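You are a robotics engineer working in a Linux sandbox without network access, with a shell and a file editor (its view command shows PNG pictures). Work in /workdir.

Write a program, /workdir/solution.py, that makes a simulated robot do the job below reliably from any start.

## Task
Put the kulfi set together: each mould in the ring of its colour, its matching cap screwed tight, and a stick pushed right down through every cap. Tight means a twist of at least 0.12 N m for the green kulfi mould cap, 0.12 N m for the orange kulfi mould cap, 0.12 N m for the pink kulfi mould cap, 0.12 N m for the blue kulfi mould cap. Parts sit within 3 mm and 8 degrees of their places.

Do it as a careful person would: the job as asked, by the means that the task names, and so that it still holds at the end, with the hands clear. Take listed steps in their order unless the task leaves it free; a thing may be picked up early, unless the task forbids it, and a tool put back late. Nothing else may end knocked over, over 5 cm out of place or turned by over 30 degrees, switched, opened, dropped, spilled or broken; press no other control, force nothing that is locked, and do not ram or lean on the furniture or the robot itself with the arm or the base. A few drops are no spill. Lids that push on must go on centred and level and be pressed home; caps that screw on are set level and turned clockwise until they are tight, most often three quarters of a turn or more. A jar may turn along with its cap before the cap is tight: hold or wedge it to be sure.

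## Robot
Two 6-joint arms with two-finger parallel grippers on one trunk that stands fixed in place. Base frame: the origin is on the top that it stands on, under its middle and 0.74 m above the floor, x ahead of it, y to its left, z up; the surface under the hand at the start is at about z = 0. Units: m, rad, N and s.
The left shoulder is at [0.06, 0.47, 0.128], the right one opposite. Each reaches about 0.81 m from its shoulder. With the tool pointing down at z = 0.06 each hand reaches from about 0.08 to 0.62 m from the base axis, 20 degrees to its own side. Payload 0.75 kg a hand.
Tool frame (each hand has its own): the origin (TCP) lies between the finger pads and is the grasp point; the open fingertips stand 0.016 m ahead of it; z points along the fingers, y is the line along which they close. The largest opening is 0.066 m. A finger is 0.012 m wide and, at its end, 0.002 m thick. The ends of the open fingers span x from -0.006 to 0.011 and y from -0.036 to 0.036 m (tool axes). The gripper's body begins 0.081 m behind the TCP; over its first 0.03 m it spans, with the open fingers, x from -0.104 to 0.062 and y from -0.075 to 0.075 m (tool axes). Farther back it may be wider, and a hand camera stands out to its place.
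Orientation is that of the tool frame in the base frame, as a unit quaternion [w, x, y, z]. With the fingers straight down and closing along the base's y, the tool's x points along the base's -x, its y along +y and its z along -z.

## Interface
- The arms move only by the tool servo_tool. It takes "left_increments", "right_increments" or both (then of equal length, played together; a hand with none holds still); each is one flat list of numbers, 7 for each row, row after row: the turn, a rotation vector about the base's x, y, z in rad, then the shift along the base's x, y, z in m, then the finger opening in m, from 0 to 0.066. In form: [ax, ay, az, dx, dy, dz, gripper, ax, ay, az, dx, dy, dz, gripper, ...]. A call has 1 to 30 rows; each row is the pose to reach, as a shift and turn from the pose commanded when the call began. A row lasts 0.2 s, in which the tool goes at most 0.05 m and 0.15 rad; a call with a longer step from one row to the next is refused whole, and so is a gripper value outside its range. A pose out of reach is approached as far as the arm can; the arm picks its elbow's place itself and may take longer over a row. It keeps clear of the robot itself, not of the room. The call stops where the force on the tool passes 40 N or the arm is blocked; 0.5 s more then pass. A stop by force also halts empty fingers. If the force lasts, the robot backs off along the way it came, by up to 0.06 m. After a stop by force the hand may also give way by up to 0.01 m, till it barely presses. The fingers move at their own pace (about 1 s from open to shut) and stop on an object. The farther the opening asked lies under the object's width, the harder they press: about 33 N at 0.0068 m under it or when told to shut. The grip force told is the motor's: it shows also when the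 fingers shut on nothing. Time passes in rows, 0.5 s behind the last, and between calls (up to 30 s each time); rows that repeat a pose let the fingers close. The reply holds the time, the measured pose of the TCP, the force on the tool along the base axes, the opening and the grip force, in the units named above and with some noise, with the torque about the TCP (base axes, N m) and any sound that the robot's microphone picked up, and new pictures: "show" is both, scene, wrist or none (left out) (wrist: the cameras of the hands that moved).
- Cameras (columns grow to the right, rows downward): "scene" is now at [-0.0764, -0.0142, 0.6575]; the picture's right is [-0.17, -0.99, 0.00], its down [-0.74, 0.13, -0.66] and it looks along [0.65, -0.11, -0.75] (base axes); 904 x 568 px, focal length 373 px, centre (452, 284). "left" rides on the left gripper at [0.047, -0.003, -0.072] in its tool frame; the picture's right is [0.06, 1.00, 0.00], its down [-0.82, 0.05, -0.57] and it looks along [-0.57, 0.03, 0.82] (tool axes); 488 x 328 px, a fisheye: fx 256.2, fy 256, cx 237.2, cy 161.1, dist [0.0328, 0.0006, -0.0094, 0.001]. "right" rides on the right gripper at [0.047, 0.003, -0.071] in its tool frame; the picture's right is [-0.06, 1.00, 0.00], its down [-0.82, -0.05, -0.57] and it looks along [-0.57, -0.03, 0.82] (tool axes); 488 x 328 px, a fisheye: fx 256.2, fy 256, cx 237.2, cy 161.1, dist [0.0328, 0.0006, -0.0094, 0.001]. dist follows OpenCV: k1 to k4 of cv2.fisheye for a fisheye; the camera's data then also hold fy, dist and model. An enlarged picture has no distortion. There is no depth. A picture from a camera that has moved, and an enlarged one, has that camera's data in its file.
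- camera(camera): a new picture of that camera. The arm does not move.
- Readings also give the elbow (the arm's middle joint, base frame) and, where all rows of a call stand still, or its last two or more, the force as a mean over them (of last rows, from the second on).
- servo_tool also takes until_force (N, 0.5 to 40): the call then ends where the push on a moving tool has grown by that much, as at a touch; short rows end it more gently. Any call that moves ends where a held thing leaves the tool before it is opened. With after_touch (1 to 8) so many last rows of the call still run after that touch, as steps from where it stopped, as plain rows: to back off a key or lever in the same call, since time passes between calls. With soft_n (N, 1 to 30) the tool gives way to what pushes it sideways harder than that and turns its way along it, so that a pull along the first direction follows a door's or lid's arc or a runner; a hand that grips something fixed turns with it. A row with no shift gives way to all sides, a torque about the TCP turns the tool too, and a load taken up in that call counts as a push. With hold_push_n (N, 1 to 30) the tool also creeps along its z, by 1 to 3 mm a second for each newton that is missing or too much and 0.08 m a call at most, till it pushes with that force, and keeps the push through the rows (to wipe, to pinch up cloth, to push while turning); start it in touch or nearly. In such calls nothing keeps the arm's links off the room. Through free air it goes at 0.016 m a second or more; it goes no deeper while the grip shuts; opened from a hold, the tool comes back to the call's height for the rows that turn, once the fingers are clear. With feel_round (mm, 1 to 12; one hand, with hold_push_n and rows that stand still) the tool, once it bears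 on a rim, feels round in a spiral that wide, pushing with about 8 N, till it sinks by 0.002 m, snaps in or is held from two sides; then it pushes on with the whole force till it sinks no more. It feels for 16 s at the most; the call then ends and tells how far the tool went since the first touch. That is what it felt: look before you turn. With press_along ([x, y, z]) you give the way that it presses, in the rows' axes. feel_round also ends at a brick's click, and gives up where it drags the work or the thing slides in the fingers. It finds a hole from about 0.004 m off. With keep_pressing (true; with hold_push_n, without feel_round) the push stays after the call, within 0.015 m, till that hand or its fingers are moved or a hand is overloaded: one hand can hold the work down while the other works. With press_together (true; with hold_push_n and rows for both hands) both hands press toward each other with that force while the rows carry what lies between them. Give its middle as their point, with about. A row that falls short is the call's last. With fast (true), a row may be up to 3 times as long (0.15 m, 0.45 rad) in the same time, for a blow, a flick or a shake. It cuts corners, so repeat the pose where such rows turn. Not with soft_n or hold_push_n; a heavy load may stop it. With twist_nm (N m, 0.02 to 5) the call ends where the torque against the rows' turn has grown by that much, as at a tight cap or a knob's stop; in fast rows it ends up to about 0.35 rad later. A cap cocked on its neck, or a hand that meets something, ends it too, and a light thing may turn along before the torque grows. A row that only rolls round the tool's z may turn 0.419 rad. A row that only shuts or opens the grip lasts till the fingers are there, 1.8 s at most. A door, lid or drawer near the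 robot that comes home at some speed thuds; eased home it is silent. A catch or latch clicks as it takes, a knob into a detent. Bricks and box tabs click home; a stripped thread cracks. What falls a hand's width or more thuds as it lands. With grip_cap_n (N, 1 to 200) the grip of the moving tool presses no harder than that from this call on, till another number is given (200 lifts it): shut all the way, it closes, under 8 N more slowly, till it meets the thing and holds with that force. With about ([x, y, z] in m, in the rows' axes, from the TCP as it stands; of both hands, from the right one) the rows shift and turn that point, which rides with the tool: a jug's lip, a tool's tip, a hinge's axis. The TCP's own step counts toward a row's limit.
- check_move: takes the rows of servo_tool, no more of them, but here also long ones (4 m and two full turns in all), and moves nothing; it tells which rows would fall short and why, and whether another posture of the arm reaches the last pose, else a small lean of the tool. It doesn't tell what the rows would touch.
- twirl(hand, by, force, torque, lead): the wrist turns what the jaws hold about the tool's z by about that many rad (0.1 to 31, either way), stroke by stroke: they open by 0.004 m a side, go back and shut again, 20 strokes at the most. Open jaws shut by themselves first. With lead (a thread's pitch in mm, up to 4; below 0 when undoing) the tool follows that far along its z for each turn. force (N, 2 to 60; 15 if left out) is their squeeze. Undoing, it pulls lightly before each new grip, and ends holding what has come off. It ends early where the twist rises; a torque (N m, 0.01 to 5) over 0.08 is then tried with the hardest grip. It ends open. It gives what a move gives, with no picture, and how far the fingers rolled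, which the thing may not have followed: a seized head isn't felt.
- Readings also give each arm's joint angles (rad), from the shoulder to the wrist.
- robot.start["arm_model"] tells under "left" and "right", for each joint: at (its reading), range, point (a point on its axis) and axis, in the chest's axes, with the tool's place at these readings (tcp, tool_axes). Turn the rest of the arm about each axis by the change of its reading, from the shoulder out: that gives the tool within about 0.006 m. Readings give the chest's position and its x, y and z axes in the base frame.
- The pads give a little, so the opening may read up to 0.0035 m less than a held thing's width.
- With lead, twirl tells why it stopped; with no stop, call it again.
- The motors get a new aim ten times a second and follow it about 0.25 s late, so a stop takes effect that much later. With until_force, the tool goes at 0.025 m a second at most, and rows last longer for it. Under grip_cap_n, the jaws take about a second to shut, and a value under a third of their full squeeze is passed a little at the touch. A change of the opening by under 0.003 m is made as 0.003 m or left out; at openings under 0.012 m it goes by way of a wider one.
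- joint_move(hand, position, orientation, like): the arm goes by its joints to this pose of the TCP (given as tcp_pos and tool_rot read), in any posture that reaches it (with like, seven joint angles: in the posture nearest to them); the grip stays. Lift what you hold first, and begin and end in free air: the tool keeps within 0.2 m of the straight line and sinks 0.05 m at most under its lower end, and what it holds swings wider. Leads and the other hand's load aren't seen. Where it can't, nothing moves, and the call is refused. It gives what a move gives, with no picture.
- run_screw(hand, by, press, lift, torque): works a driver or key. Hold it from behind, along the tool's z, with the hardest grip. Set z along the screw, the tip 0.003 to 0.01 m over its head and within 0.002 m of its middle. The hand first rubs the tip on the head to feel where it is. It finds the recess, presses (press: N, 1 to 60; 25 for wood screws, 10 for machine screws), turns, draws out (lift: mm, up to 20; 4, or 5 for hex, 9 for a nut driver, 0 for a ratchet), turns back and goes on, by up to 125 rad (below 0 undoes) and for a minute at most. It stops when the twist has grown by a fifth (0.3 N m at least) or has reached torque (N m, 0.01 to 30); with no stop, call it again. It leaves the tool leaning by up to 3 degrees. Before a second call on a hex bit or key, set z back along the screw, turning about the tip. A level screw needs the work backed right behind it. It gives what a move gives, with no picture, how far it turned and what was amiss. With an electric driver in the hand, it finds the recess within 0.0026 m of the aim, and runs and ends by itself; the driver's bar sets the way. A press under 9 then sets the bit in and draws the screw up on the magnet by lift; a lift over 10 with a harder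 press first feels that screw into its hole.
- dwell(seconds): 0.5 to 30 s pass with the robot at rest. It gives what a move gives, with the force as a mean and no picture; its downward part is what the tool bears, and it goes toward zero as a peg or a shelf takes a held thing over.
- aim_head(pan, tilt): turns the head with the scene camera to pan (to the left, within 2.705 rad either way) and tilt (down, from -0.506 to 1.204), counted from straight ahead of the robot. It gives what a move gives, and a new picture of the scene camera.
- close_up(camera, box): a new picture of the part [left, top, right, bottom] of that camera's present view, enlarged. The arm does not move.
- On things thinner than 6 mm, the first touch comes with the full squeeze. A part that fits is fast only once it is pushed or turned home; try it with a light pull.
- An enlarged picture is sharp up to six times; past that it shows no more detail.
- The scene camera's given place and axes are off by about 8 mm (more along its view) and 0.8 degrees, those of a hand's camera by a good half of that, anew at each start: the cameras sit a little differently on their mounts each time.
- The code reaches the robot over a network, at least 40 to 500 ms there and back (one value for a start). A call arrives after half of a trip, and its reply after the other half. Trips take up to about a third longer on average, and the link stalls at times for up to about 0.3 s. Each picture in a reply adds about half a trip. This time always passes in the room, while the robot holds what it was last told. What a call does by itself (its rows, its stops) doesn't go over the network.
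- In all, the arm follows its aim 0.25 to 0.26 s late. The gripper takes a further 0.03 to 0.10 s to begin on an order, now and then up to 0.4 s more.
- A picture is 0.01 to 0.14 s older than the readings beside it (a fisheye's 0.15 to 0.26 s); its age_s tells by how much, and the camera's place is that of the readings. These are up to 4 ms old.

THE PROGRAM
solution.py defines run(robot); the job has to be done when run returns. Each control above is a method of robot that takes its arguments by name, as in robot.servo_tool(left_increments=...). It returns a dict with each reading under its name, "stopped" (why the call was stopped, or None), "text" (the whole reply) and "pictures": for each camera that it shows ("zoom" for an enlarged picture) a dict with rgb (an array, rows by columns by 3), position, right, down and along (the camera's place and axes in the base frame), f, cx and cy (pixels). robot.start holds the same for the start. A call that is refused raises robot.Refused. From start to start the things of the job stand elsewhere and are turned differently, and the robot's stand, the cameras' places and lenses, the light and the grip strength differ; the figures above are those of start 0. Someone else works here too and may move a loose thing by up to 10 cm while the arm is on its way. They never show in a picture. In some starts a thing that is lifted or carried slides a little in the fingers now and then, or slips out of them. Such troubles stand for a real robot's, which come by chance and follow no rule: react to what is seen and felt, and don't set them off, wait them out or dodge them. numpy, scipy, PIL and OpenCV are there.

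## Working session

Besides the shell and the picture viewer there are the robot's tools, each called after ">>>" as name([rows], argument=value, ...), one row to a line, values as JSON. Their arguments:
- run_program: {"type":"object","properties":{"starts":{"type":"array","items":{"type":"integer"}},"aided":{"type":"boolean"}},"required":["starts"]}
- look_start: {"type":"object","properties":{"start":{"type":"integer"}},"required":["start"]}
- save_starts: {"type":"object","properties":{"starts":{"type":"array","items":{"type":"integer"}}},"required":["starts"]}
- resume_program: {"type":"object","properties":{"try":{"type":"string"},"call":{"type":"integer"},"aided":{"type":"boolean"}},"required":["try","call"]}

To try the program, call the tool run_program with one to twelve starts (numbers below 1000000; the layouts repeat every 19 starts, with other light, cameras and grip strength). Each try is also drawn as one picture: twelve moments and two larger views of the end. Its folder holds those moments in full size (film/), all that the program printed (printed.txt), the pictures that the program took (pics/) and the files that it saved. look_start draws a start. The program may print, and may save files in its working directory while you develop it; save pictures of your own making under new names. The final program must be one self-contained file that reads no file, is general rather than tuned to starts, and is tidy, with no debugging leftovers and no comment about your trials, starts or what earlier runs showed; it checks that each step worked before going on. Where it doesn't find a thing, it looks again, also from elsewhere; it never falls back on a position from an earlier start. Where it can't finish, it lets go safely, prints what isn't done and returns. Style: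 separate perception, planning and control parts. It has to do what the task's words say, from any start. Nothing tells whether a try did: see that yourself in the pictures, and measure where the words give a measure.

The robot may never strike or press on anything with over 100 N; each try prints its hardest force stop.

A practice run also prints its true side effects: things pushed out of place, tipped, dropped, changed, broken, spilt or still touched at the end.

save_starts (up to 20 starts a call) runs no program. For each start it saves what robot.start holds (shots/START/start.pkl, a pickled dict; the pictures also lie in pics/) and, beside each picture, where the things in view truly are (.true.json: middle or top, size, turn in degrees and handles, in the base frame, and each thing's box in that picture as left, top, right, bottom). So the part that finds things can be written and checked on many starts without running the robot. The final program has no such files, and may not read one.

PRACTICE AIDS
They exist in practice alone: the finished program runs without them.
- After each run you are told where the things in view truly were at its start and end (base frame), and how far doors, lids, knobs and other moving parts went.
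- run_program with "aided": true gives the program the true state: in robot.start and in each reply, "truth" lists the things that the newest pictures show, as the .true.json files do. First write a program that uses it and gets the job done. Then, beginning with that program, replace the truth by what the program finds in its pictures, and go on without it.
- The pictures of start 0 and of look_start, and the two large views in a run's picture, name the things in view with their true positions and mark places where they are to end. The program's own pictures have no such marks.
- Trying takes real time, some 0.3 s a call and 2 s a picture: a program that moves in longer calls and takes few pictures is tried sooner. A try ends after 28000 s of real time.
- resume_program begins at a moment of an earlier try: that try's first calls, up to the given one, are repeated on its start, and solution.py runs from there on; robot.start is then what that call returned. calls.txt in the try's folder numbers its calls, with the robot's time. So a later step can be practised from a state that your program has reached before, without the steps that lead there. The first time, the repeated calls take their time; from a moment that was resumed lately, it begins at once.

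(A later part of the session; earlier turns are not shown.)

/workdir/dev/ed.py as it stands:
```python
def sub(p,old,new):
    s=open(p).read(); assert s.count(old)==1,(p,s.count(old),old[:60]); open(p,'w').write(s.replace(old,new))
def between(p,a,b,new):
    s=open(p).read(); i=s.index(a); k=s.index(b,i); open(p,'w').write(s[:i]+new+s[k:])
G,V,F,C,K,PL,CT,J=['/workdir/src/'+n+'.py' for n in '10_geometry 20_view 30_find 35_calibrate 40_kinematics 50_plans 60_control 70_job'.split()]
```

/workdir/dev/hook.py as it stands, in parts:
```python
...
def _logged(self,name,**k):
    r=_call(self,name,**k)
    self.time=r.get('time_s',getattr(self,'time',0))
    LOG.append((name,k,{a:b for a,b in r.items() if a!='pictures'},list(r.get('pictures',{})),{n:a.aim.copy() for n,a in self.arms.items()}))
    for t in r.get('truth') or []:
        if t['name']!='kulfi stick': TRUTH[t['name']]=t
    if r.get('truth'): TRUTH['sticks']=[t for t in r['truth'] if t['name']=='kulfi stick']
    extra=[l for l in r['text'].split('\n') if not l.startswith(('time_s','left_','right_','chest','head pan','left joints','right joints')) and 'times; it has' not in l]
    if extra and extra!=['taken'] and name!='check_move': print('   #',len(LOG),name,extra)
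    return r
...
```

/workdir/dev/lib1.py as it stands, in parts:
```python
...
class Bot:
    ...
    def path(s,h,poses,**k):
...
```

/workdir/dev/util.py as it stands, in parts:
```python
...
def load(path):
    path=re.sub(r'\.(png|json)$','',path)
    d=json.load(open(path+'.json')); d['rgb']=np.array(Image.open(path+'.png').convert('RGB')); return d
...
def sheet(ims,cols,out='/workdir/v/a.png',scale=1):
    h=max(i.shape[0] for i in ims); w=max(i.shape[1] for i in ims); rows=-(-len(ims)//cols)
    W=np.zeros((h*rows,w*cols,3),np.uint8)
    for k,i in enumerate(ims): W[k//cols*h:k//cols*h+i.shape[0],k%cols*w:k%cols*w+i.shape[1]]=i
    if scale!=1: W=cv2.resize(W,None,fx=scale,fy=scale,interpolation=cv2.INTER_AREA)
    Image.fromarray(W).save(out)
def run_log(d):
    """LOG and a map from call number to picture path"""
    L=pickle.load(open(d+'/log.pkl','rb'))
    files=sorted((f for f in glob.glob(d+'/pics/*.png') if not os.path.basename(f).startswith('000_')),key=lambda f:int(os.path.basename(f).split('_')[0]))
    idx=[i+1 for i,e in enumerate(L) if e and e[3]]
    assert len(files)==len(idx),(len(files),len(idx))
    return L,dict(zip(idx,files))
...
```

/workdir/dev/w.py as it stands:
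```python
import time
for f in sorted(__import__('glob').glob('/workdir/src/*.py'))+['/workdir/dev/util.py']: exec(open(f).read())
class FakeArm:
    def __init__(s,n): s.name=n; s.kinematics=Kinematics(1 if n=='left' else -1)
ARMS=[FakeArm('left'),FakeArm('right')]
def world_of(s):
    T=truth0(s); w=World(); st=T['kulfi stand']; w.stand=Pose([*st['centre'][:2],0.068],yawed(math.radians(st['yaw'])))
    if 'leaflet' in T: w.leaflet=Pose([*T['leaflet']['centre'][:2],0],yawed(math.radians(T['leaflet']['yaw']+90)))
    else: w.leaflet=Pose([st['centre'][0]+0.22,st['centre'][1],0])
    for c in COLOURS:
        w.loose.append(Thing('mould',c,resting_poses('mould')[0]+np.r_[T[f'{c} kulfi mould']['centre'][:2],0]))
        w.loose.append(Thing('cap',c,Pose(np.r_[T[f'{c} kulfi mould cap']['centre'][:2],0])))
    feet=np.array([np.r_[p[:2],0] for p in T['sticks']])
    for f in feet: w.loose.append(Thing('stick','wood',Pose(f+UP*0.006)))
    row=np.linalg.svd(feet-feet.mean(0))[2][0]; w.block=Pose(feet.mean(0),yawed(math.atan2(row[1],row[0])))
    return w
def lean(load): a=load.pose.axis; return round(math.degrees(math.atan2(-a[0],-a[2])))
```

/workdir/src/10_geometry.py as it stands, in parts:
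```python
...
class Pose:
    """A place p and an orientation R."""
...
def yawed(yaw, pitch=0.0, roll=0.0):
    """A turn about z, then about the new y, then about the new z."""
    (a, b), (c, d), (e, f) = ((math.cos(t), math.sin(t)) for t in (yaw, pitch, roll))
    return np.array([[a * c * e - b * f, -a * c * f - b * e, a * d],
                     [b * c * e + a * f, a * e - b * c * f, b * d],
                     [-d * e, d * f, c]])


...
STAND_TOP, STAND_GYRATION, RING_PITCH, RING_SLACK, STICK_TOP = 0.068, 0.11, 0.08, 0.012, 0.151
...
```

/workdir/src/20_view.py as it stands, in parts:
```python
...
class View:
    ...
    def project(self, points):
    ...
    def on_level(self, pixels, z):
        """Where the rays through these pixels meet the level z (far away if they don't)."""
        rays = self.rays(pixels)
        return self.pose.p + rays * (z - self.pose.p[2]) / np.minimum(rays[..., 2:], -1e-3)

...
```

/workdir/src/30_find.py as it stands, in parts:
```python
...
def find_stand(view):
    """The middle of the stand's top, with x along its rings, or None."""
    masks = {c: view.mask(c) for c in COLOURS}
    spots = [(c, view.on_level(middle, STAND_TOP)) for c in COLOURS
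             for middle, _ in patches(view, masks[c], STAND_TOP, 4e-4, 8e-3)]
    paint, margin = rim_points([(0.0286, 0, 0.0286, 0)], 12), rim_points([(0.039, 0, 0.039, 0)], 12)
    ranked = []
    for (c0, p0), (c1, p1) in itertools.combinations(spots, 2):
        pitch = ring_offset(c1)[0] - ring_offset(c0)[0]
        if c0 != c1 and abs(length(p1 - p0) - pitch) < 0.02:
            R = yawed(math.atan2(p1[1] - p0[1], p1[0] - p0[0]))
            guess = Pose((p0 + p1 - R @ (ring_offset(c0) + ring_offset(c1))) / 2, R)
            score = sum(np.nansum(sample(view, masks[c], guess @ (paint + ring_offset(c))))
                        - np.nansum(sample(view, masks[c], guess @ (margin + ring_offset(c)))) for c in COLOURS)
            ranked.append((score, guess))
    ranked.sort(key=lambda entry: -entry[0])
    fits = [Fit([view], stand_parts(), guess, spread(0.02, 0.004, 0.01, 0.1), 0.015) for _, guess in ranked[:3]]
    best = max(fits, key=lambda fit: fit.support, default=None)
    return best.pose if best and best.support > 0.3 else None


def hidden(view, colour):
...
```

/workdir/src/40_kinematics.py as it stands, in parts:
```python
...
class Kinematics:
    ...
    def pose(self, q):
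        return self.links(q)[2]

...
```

```bash
cd /workdir; cat > /tmp/e1.py <<'EOF'
exec(open('/workdir/dev/ed.py').read())
sub(F,'''    return best.pose if best and best.support > 0.3 else None

''','''    if not best or best.support < 0.3:
        return None
    middle, heading = view.on_level(view.project(best.pose.p), STAND_TOP), best.pose.R[:, 0]
    return Pose(middle, yawed(math.atan2(heading[1], heading[0])))

''')
EOF
python /tmp/e1.py; for s in 27 47; do echo; echo "=== $s"; grep -vE "^\s*$|^\.\.\.|headopening|  stack |checkpoint|  stand |parts \[|withdraw|released|trim|in hand" runs/026_start$s/printed.txt | grep -B7 -A1 -E "setback in|stopped" | grep -vE "the torque grew" | cut -c1-200 | head -90; done
```

```text
=== 27
#343   press 14 z 121.6 xy [417.2  36.8] q6 -2.79 F [ 1.9 -2.4 17.8] T [ 0.14  0.18 -0.01] gap 0.0354
#346 twisted green cap (14,) False z 119.1 xy [419.5  36.6] q6 2.79 F [ 0.8 -1.9  7.7] T [ 0.11  0.09 -0.02] gap 0.0356
#355   sink 14.7 z 119.2 xy [416.5  37.6] q6 -2.79 F [ 1.6 -2.3  8.2] T [ 0.09 -0.01 -0.02] gap 0.0354 tip 
#358   press 32 z 118.6 xy [416.3  37.4] q6 -2.79 F [-2.7  3.7 26. ] T [-0.02 -0.04 -0.03] gap 0.0354
#361 twisted green cap (32, 0.16) False z 116.4 xy [417.7  37.3] q6 2.79 F [-4.1  4.5  0. ] T [-0.06  0.   -0.07] gap 0.0356
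#367   sink 9.9 z 116.4 xy [416.1  39.2] q6 -2.79 F [-5.3  7.9 -0.3] T [-0.05 -0.09 -0.01] gap 0.0354 tip 
#370   press 32 z 115.9 xy [416.4  38.7] q6 -2.79 F [ 1.5 -1.8 31.8] T [-0.01  0.12 -0.02] gap 0.0354
#371 twisted green cap (32, 0.16) True z 117.3 xy [416.2  39.6] q6 -1.82 F [-6.5  7.6 -2.5] T [-0.08  0.   -0.05] gap 0.0354
#378   sink 11.7 z 115.9 xy [417.2  37.9] q6 -2.79 F [-2.7  3.4  3.2] T [ 0.07  0.06 -0.02] gap 0.0354 tip 
#380   press 32 z 115.4 xy [416.8  37.9] q6 -2.79 F [ 0.9 -1.2 31.9] T [ 0.09 -0.21 -0.05] gap 0.0354
#381 twisted green cap (32, 0.16) True z 116.2 xy [417.  38.] q6 -2.74 F [ 3.5 -3.5  1.5] T [ 0.06  0.   -0.08] gap 0.0354
--
#426   sink 10.3 z 120.4 xy [409.8 -34.7] q6 -2.80 F [-3.  -3.1  4.8] T [ 0.05 -0.01  0.01] gap 0.0362 tip 
#427   press 14 z 120.2 xy [409.9 -34.4] q6 -2.80 F [ 3.9  2.8 17.5] T [ 0.02  0.07 -0.02] gap 0.0362
#430 twisted orange cap (14,) False z 118.2 xy [406.4 -34.2] q6 2.79 F [-7.3 -8.5 -1.3] T [ 0.03 -0.08 -0.11] gap 0.0362
#437   sink 17.1 z 117.8 xy [409.6 -35.7] q6 -2.79 F [-4.2 -5.7  6.9] T [ 0.    0.02 -0.01] gap 0.0362 tip 
#439   press 32 z 117.4 xy [409.5 -35.7] q6 -2.79 F [ 0.1  0.1 32.1] T [ 0.21 -0.11 -0.03] gap 0.0362
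#442 twisted orange cap (32, 0.16) False z 115.4 xy [408.4 -35.7] q6 2.79 F [-1.5 -1.2  3.5] T [-0.06  0.   -0.07] gap 0.0362
#448   sink 15.9 z 115.5 xy [410.1 -35. ] q6 -2.80 F [-5.8 -5.6  4.2] T [ 0.09 -0.04  0.01] gap 0.0362 tip 
   # 450 servo_tool ['stops so far: 1, the hardest at 40 N', 'stopped in row 2 (right hand): the force on the tool passed its limit at 40 N (the readings are from after the stop); the commanded pose i
#450 (setback in) fit_cap aim_along ['fit_cap', 'tighten_cap', '<genexpr>', '<genexpr>', 'twist_cap', 'press', 'nudge', 'aim_along']
Setback: stopped in row 2 (right hand): the force on the tool passed its limit at 40 N (the readings are from after the stop); the commanded pose is now the measured one
   # 451 dwell ['stops so far: 1, the hardest at 40 N']
--
   # 463 joint_move ['stops so far: 1, the hardest at 40 N']
   # 464 servo_tool ['stops so far: 1, the hardest at 40 N']
   # 465 servo_tool ['stops so far: 1, the hardest at 40 N']
   # 466 servo_tool ['stops so far: 1, the hardest at 40 N']
#466   sink 6.4 z 115.7 xy [410.2 -35.8] q6 -2.80 F [-2.2 -3.   3.5] T [ 0.14 -0.05 -0.02] gap 0.0362 tip 
   # 467 servo_tool ['stops so far: 1, the hardest at 40 N']
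#467   press 32 z 115.2 xy [410.2 -34.5] q6 -2.80 F [ 4.1  3.4 30.2] T [ 0.15  0.02 -0.01] gap 0.0362
#468 twisted orange cap (32, 0.16) True z 115.4 xy [409.4 -35.3] q6 -2.49 F [5.6 6.5 7.4] T [-0.09  0.1  -0.06] gap 0.0362
--
   # 473 servo_tool ['stops so far: 1, the hardest at 40 N']
   # 474 servo_tool ['stops so far: 1, the hardest at 40 N']
   # 475 servo_tool ['stops so far: 1, the hardest at 40 N']
   # 476 servo_tool ['stops so far: 1, the hardest at 40 N']
#476   sink 9.1 z 115.5 xy [409.3 -36.3] q6 -2.79 F [-6.8 -8.   1.8] T [ 0.06 -0.05 -0.02] gap 0.0362 tip 
   # 477 servo_tool ['stops so far: 1, the hardest at 40 N']
#477   press 32 z 115.0 xy [409.9 -35.6] q6 -2.79 F [ 2.7  3.7 31.1] T [ 0.07 -0.05  0.02] gap 0.0359
#478 twisted orange cap (32, 0.16) True z 115.4 xy [410.5 -35.2] q6 -2.62 F [5.6 6.2 6.6] T [-0.03  0.05 -0.08] gap 0.0359
--
#497   see pink cap OK moved [-0.9 -1.7  0.2] turn 2.4 sup 0.14 share 0.99 err ([4.8, 2.6, -13.3], 'tilt', 2.1, 0)
   # 498 servo_tool ['stops so far: 1, the hardest at 40 N']
   # 499 joint_move ['stops so far: 1, the hardest at 40 N']
   # 500 dwell ['stops so far: 1, the hardest at 40 N']
#501   see pink cap OK moved [-0.1  0.1 -0.2] turn 0.4 sup 0.11 share 0.99 err ([6.8, 4.1, -17.1], 'tilt', 2.3, 1)
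#501   ring pink shift [1.1 2.  1.6]
#501   opening 0.0203 score 0.19 [ 401.7 -115.4   97.6] [0.6 0.2 0. ]
#501 (setback in) fit_cap start_cap ['fit_cap', 'start_cap']
Setback: the mouth of the pink mould is not in its place
--
#510 ==== DO fit_cap pink t 945.2 real 3696
   # 511 servo_tool ['stops so far: 1, the hardest at 40 N']
   # 512 joint_move ['stops so far: 1, the hardest at 40 N']
   # 513 dwell ['stops so far: 1, the hardest at 40 N']
#514   see pink cap OK moved [ 2.8  1.2 -0.4] turn 1.2 sup 0.12 share 0.99 err ([6.8, 4.7, -17.4], 'tilt', 0.7, 1)
#514   ring pink shift [1.1 2.1 1.3]
#514   opening 0.0203 score 0.13 [ 401.3 -115.3   97.2] [0.2 0.2 0. ]
#514 (setback in) fit_cap start_cap ['fit_cap', 'start_cap']
Setback: the mouth of the pink mould is not in its place
--
#523 ==== DO fit_cap pink t 970.3 real 3803
   # 524 servo_tool ['stops so far: 1, the hardest at 40 N']
   # 525 joint_move ['stops so far: 1, the hardest at 40 N']
   # 526 dwell ['stops so far: 1, the hardest at 40 N']
#527   see pink cap OK moved [-0.1 -0.  -0. ] turn 0.5 sup 0.12 share 0.99 err ([7.4, 4.5, -16.5], 'tilt', 0.8, 1)
#527   ring pink shift [1.2 1.8 1.5]
#527   opening 0.0203 score 0.14 [ 401.2 -115.9   97.5] [0. 0. 0.]
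#527 (setback in) fit_cap start_cap ['fit_cap', 'start_cap']
Setback: the mouth of the pink mould is not in its place
--
#536 ==== DO fit_cap pink t 995.5 real 3903
   # 537 servo_tool ['stops so far: 1, the hardest at 40 N']
   # 538 joint_move ['stops so far: 1, the hardest at 40 N']
   # 539 dwell ['stops so far: 1, the hardest at 40 N']
#540   see pink cap OK moved [-0.1 -0.1 -0. ] turn 0.4 sup 0.12 share 0.99 err ([6.9, 4.8, -16.8], 'tilt', 1.0, 1)
#540   ring pink shift [1.3 2.1 1.8]
#540   opening 0.0203 score 0.15 [ 401.5 -115.5   97.8] [0.2 0.  0. ]
#540 (setback in) fit_cap start_cap ['fit_cap', 'start_cap']
Setback: the mouth of the pink mould is not in its place
--
#549 ==== DO fit_cap pink t 1020.9 real 4013
   # 550 servo_tool ['stops so far: 1, the hardest at 40 N']
   # 551 joint_move ['stops so far: 1, the hardest at 40 N']
   # 552 dwell ['stops so far: 1, the hardest at 40 N']
#553   see pink cap OK moved [-0.1 -0.  -0.1] turn 0.4 sup 0.11 share 0.99 err ([7.0, 4.8, -16.7], 'tilt', 1.0, 1)
#553   ring pink shift [0.9 1.9 1.4]
#553   opening 0.0203 score 0.14 [ 400.7 -116.    97.3] [-0.2 -0.2  0. ]
#553 (setback in) fit_cap start_cap ['fit_cap', 'start_cap']

=== 47
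#281   opening 0.0203 score 0.43 [349.6   4.  102.1] [-1.2  0.6  0. ]
#284   sink 15.1 z 117.4 xy [350.    6.3] q6 -2.80 F [-2.7  5.8  4.1] T [ 0.04  0.03 -0.01] gap 0.0491 tip [350.3   2.8  98.5]
#297   sink 8.5 z 125.5 xy [350.    2.8] q6 -2.79 F [-4.9  6.2  2.9] T [0.   0.02 0.  ] gap 0.0361 tip 
#298   press 14 z 125.0 xy [350.    2.1] q6 -2.79 F [ 1.9 -1.9 15.8] T [0.12 0.25 0.  ] gap 0.0361
#301 twisted green cap (14,) False z 122.8 xy [352.1   4.1] q6 2.79 F [-4.6  6.1 -0.1] T [-0.03  0.06 -0.01] gap 0.0359
#307   sink 19.3 z 122.8 xy [350.1   2.3] q6 -2.79 F [ 0.1 -0.5  6.9] T [0.12 0.08 0.08] gap 0.0361 tip 
#310   press 32 z 122.3 xy [350.4   2.4] q6 -2.79 F [ 3.2 -3.7 33. ] T [ 0.15  0.18 -0.03] gap 0.0361
#311 twisted green cap (32, 0.16) True z 121.2 xy [352.8   4.3] q6 0.83 F [ 4.3 -6.5  6.3] T [ 0.12  0.15 -0.11] gap 0.0361
#318   sink 11.5 z 121.0 xy [350.2   4. ] q6 -2.79 F [-5.5  7.8  0.9] T [-0.05  0.    0.  ] gap 0.0359 tip 
#319   press 32 z 120.5 xy [350.4   3.7] q6 -2.79 F [ 2.8 -3.2 30.1] T [0.14 0.07 0.02] gap 0.0359
#320 twisted green cap (32, 0.16) True z 121.1 xy [350.1   3.7] q6 -2.70 F [ 2.7 -2.1  4.6] T [ 0.15  0.06 -0.1 ] gap 0.0359
--
#378   press 32 z 124.4 xy [341.4 -69.2] q6 -2.80 F [ 0.3  0.  30.1] T [0.2  0.15 0.05] gap 0.0361
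#381 twisted orange cap (32, 0.16) False z 122.4 xy [339.1 -68.8] q6 2.79 F [-3.5 -5.1 -0.9] T [ 0.02 -0.01 -0.08] gap 0.0359
#389   sink 16.5 z 122.4 xy [342.2 -69.8] q6 -2.80 F [-1.8 -3.2  3.6] T [0.04 0.02 0.  ] gap 0.0361 tip 
#392   press 32 z 122.0 xy [342.2 -69.2] q6 -2.80 F [ 0.9  0.5 33.2] T [0.21 0.24 0.04] gap 0.0361
#395 twisted orange cap (32, 0.16) False z 119.6 xy [342.1 -71.4] q6 2.79 F [-2.1 -6.3  0.1] T [ 0.05 -0.05 -0.04] gap 0.0359
#401   sink 13.6 z 119.8 xy [342.3 -69.1] q6 -2.80 F [-1.6 -2.9  3.2] T [ 0.08 -0.05  0.  ] gap 0.0361 tip 
#403   press 32 z 119.2 xy [342.  -68.6] q6 -2.80 F [ 1.   0.9 32.7] T [ 0.21  0.17 -0.01] gap 0.0361
#404 twisted orange cap (32, 0.16) True z 118.9 xy [345.1 -71. ] q6 -1.52 F [0.5 0.9 2.9] T [-0.09  0.06 -0.08] gap 0.0361
#418   sink 8.5 z 119.1 xy [342.8 -69. ] q6 -2.80 F [-0.2 -0.3  2.7] T [-0.03  0.05 -0.02] gap 0.0361 tip 
#420   press 32 z 118.6 xy [342.3 -68.4] q6 -2.80 F [ 0.2 -0.4 31.2] T [0.27 0.13 0.02] gap 0.0361
#421 twisted orange cap (32, 0.16) True z 119.3 xy [340.8 -69.2] q6 -2.51 F [-2.2 -5.  -1.3] T [ 0.04 -0.08 -0.04] gap 0.0361
--
#459   press 14 z 124.1 xy [ 332.1 -148.5] q6 -2.80 F [-0.7 -1.3 10.5] T [0.12 0.05 0.05] gap 0.0361
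#462 twisted pink cap (14,) False z 121.7 xy [ 330.9 -149.2] q6 2.79 F [-1.5 -2.8  0.6] T [ 0.05 -0.06 -0.03] gap 0.0361
#468   sink 14.3 z 121.5 xy [ 331.9 -149. ] q6 -2.80 F [-3.2 -3.1  2.6] T [0.06 0.01 0.03] gap 0.0361 tip 
#471   press 32 z 121.2 xy [ 331.8 -148.1] q6 -2.80 F [-0.3  0.4 31.7] T [0.39 0.25 0.06] gap 0.0361
#474 twisted pink cap (32, 0.16) False z 119.5 xy [ 327.1 -150.5] q6 2.79 F [-3.3 -3.   0.9] T [ 0.05 -0.08 -0.02] gap 0.0361
#484   sink 14.8 z 120.5 xy [ 332.3 -148.6] q6 -2.79 F [-1.3 -1.1  2. ] T [-0.05  0.    0.02] gap 0.0361 tip 
#487   press 32 z 119.2 xy [ 332.7 -147.8] q6 -2.79 F [ 0.3  1.9 32.7] T [0.3  0.22 0.05] gap 0.0361
#488 twisted pink cap (32, 0.16) True z 119.6 xy [ 332.7 -148.1] q6 -2.73 F [-0.6 -2.1  0.3] T [ 0.05 -0.09 -0.05] gap 0.0361
#495   sink 11.6 z 119.6 xy [ 332.8 -148.7] q6 -2.79 F [-2.1 -2.2  2.1] T [-0.01  0.01  0.05] gap 0.0361 tip 
#497   press 32 z 119.2 xy [ 332.8 -147.6] q6 -2.79 F [-0.1 -1.9 33.7] T [0.44 0.18 0.03] gap 0.0359
#498 twisted pink cap (32, 0.16) True z 119.5 xy [ 332.6 -148.2] q6 -2.73 F [1.5 1.1 2.2] T [ 0.05  0.07 -0.07] gap 0.0359
--
#544   see blue cap OK moved [-0.1  0.1  0. ] turn 1.2 sup 0.13 share 0.99 err ([-6.2, 1.4, -13.2], 'tilt', 1.0, 2)
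#544   ring blue shift [-0.   1.5  1. ]
#544   opening 0.0203 score 0.54 [ 322.8 -230.3  101.2] [ 1.8 -0.2  0. ]
#547   sink 15.4 z 114.6 xy [ 321.4 -231.5] q6 -2.79 F [-3.4 -4.4  6.1] T [-0.02 -0.05 -0.01] gap 0.0512 tip [ 322.5 -231.3   96.3]
#557   sink 13.7 z 128.1 xy [ 325.  -229.1] q6 -2.79 F [-3.1 -2.9 11.7] T [-0.24 -0.08 -0.02] gap 0.0361 tip 
#558   press 14 z 126.7 xy [ 326.3 -229.6] q6 -2.79 F [-0.6  0.1  9.8] T [-0.22  0.01 -0.04] gap 0.0361
#561 twisted blue cap (14,) False z 131.3 xy [ 313.7 -212.5] q6 2.79 F [-3.3 -0.4  2. ] T [-0.07  0.01 -0.06] gap 0.0357
#567 (setback in) fit_cap twist_cap ['fit_cap', 'tighten_cap', '<genexpr>', '<genexpr>', 'twist_cap']
Setback: the hand does not come clear of the blue cap
#578 ==== DO fit_cap blue t 1058.8 real 4236
#616 (setback in) fit_cap pick_up ['fit_cap', 'start_cap', 'fetch', 'pick_up']
Setback: there is no way to get the blue cap to its ring
#624 ==== DO fit_cap blue t 1132.6 real 4498
#662 (setback in) fit_cap pick_up ['fit_cap', 'start_cap', 'fetch', 'pick_up']
Setback: there is no way to get the blue cap to its ring
#670 ==== DO fit_cap blue t 1205.1 real 4756
#708 (setback in) fit_cap pick_up ['fit_cap', 'start_cap', 'fetch', 'pick_up']
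Setback: there is no way to get the blue cap to its ring
#716 ==== DO fit_cap blue t 1279.4 real 5003
#754 (setback in) fit_cap pick_up ['fit_cap', 'start_cap', 'fetch', 'pick_up']
Setback: there is no way to get the blue cap to its ring
#762 ==== DO fit_cap blue t 1351.3 real 5206
#800 (setback in) fit_cap pick_up ['fit_cap', 'start_cap', 'fetch', 'pick_up']
Setback: there is no way to get the blue cap to its ring
```

```bash
cd /workdir; sed -i "s/and 'times; it has' not in l\]/and 'times; it has' not in l and not l.startswith('stops so far')]/" dev/hook.py; grep -E "^#5[3-7][0-9] " runs/026_start47/printed.txt | grep -vE "headopening|  stack |checkpoint|  stand " | cut -c1-200; cat > /tmp/a.py <<'EOF'
exec(open('/workdir/dev/w.py').read())
L,P=run_log('/workdir/runs/026_start27'); L2,P2=run_log('/workdir/runs/026_start47')
ims=[load(P[501])['rgb'],load(P[514])['rgb'],load(P2[544])['rgb']]
print([ (k,os.path.basename(v)) for k,v in P2.items() if 540<k<590])
for i in range(544,568):
    n,k,r,_,_=L2[i-1]; print(i,n,np.round(r['right_tcp_pos'],4) if 'right_tcp_pos' in r else '',r.get('right_force'),r.get('right_wrist_torque'),r.get('right_finger_gap'),r.get('right_joint angles',[0])[-1],[ (np.round(t['centre'],4).tolist(),t['tilt']) for t in r.get('truth') or [] if t['name']=='blue kulfi mould cap'])
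k=[k for k in P2 if k>567][0]
ims.append(cv2.resize(load(P2[k])['rgb'],(488,306)))
sheet(ims,2,scale=1.5)
EOF
python /tmp/a.py
```

```text
#532   see blue cap OK moved [  1.5  -3.  -13.6] turn 0.1 sup 0.13 share 1.00 err ([-8.5, -1.0, -13.4], 'tilt', 0.1, 0)
#535   see blue cap OK moved [ 0.4 -1.2  0.5] turn 0.1 sup 0.15 share 1.00 err ([-8.0, -2.2, -12.9], 'tilt', 0.3, 0)
#537 grasped right blue cap pad [ 1.5 -0.  11.4] lean (0.2, -0.1) gap 0.0512 q [ 1.36  0.58  1.49  0.01  1.08 -0.05] lead [-8.2 -9.  -1.4 -3.5 -6.5 -3.4] est [-10.1   7.2   5.2 -32.9   3.7  -7.2]
#540   see blue cap OK moved [-0.1 -0.4  1.6] turn 2.0 sup 0.14 share 1.00 err ([-7.1, -1.4, -11.8], 'tilt', 0.7, 1)
#540   in hand right blue cap pad [2.  0.1 9.8] lean (-1.8, 0.2) gap 0.0512
#544   see blue cap OK moved [-0.1  0.1  0. ] turn 1.2 sup 0.13 share 0.99 err ([-6.2, 1.4, -13.2], 'tilt', 1.0, 2)
#544   in hand right blue cap pad [ 1.9 -0.1  9.7] lean (-1.3, -1.0) gap 0.0512
#544   ring blue shift [-0.   1.5  1. ]
#544   opening 0.0203 score 0.54 [ 322.8 -230.3  101.2] [ 1.8 -0.2  0. ]
#546   trim 0.7
#547   sink 15.4 z 114.6 xy [ 321.4 -231.5] q6 -2.79 F [-3.4 -4.4  6.1] T [-0.02 -0.05 -0.01] gap 0.0512 tip [ 322.5 -231.3   96.3]
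#556   trim 0.3
#557   sink 13.7 z 128.1 xy [ 325.  -229.1] q6 -2.79 F [-3.1 -2.9 11.7] T [-0.24 -0.08 -0.02] gap 0.0361 tip 
#558   press 14 z 126.7 xy [ 326.3 -229.6] q6 -2.79 F [-0.6  0.1  9.8] T [-0.22  0.01 -0.04] gap 0.0361
#561 twisted blue cap (14,) False z 131.3 xy [ 313.7 -212.5] q6 2.79 F [-3.3 -0.4  2. ] T [-0.07  0.01 -0.06] gap 0.0357
#567 (setback in) fit_cap twist_cap ['fit_cap', 'tighten_cap', '<genexpr>', '<genexpr>', 'twist_cap']
#567 withdraw
#578 parts ['ws^206,-146', 'ws^204,-217', 'ws^203,-253', 'ws^205,-182'] done 7 fitted 7 leaflet [ 556. -224.    0.] [0.573, -0.233, 0.133] block [ 201.6 -197.5    0. ]
#578 ==== DO fit_cap blue t 1058.8 real 4236
[(544, '595_right.png'), (573, '625_zoom.png'), (574, '626_scene.png'), (575, '627_scene.png'), (576, '628_scene.png'), (577, '629_scene.png'), (578, '630_scene.png'), (579, '631_scene.png'), (580, '632_scene.png'), (581, '633_scene.png'), (582, '634_scene.png'), (583, '635_scene.png'), (584, '636_scene.png'), (588, '640_left.png')]
544 camera  None None None 0 [([0.304, -0.243, 0.229], 2)]
545 servo_tool [ 0.3302 -0.2256  0.1458] [0.4, 0.9, 1.3] [-0.05, 0.06, -0.09] 0.0512 -2.806 [([0.333, -0.229, 0.138], 2)]
546 servo_tool [ 0.3297 -0.2268  0.1396] [-0.5, 0.0, 0.9] [-0.02, 0.03, 0.06] 0.0512 -2.798 [([0.333, -0.23, 0.132], 1)]
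547 servo_tool [ 0.3298 -0.2265  0.1271] [-3.4, -4.4, 6.1] [-0.02, -0.05, -0.01] 0.0512 -2.798 [([0.333, -0.23, 0.12], 8)]
548 servo_tool [ 0.3309 -0.2267  0.1223] [-1.5, -2.8, 0.3] [-0.04, -0.14, 0.1] 0.0496 1.183 [([0.329, -0.23, 0.121], 5)]
549 servo_tool [ 0.3315 -0.2268  0.1226] [1.5, -0.8, 1.8] [-0.06, 0.1, 0.07] 0.0493 2.787 [([0.334, -0.229, 0.121], 5)]
550 servo_tool [ 0.3316 -0.2268  0.1226] [-0.1, -0.2, 0.9] [-0.04, 0.12, 0.06] 0.0493 2.791 [([0.334, -0.229, 0.121], 5)]
551 servo_tool [ 0.332  -0.2264  0.1226] [-0.7, 0.3, 0.1] [-0.01, 0.03, -0.09] 0.0659 2.791 [([0.334, -0.227, 0.116], 20)]
552 servo_tool [ 0.331  -0.2262  0.1429] [0.0, 0.3, -2.8] [0.03, -0.07, -0.05] 0.0659 2.789 [([0.334, -0.227, 0.116], 20)]
553 joint_move [ 0.3309 -0.2262  0.1434] [0.0, -0.2, -2.4] [0.01, -0.09, -0.03] 0.0659 2.789 [([0.334, -0.227, 0.116], 20)]
554 servo_tool [ 0.3309 -0.2247  0.1466] [1.5, 1.2, -1.1] [-0.05, 0.03, -0.05] 0.0359 -1.201 [([0.336, -0.227, 0.116], 22)]
555 servo_tool [ 0.3315 -0.2248  0.1469] [1.9, 1.8, -1.4] [0.03, 0.04, -0.09] 0.0359 -2.791 [([0.336, -0.227, 0.116], 22)]
556 servo_tool [ 0.3304 -0.2257  0.147 ] [-1.7, -0.4, -1.0] [-0.04, 0.01, 0.0] 0.0359 -2.793 [([0.336, -0.227, 0.116], 22)]
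557 servo_tool [ 0.333  -0.2245  0.1409] [-3.1, -2.9, 11.7] [-0.24, -0.08, -0.02] 0.0361 -2.793 [([0.336, -0.227, 0.116], 23)]
558 servo_tool [ 0.3344 -0.225   0.1395] [-0.6, 0.1, 9.8] [-0.22, 0.01, -0.04] 0.0361 -2.793 [([0.336, -0.228, 0.116], 21)]
559 servo_tool [ 0.3246 -0.2163  0.1391] [-4.3, 1.6, 9.7] [0.18, 0.04, 0.16] 0.0359 1.183 [([0.349, -0.207, 0.126], 36)]
560 servo_tool [ 0.3231 -0.2094  0.1438] [-5.4, 5.0, 15.3] [0.11, -0.16, 0.23] 0.0349 2.782 [([0.359, -0.229, 0.13], 23)]
561 servo_tool [ 0.3214 -0.2077  0.1442] [-3.3, -0.4, 2.0] [-0.07, 0.01, -0.06] 0.0357 2.787 [([0.356, -0.227, 0.131], 25)]
562 servo_tool [ 0.3272 -0.2181  0.1479] [-0.5, 5.3, 3.9] [0.06, -0.03, -0.03] 0.0355 2.779 [([0.361, -0.238, 0.133], 21)]
563 joint_move [ 0.3275 -0.2186  0.148 ] [-0.3, 5.7, 4.8] [0.07, -0.04, -0.01] 0.0357 2.779 [([0.361, -0.239, 0.133], 21)]
564 servo_tool [ 0.3281 -0.2202  0.1482] [-2.9, 5.8, 9.6] [0.14, -0.16, 0.08] 0.0353 2.779 [([0.361, -0.24, 0.132], 21)]
565 servo_tool [ 0.3285 -0.2212  0.148 ] [-3.5, 4.9, 13.4] [0.16, -0.22, 0.06] 0.0353 2.779 [([0.361, -0.241, 0.132], 20)]
566 servo_tool [ 0.3254 -0.2212  0.1471] [-3.2, 3.6, 14.4] [0.08, -0.29, 0.09] 0.0351 2.777 [([0.357, -0.241, 0.131], 22)]
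567 servo_tool [ 0.3259 -0.2211  0.147 ] [-5.7, 3.3, 16.7] [0.03, -0.11, -0.02] 0.0353 2.777 [([0.357, -0.241, 0.132], 22)]
```

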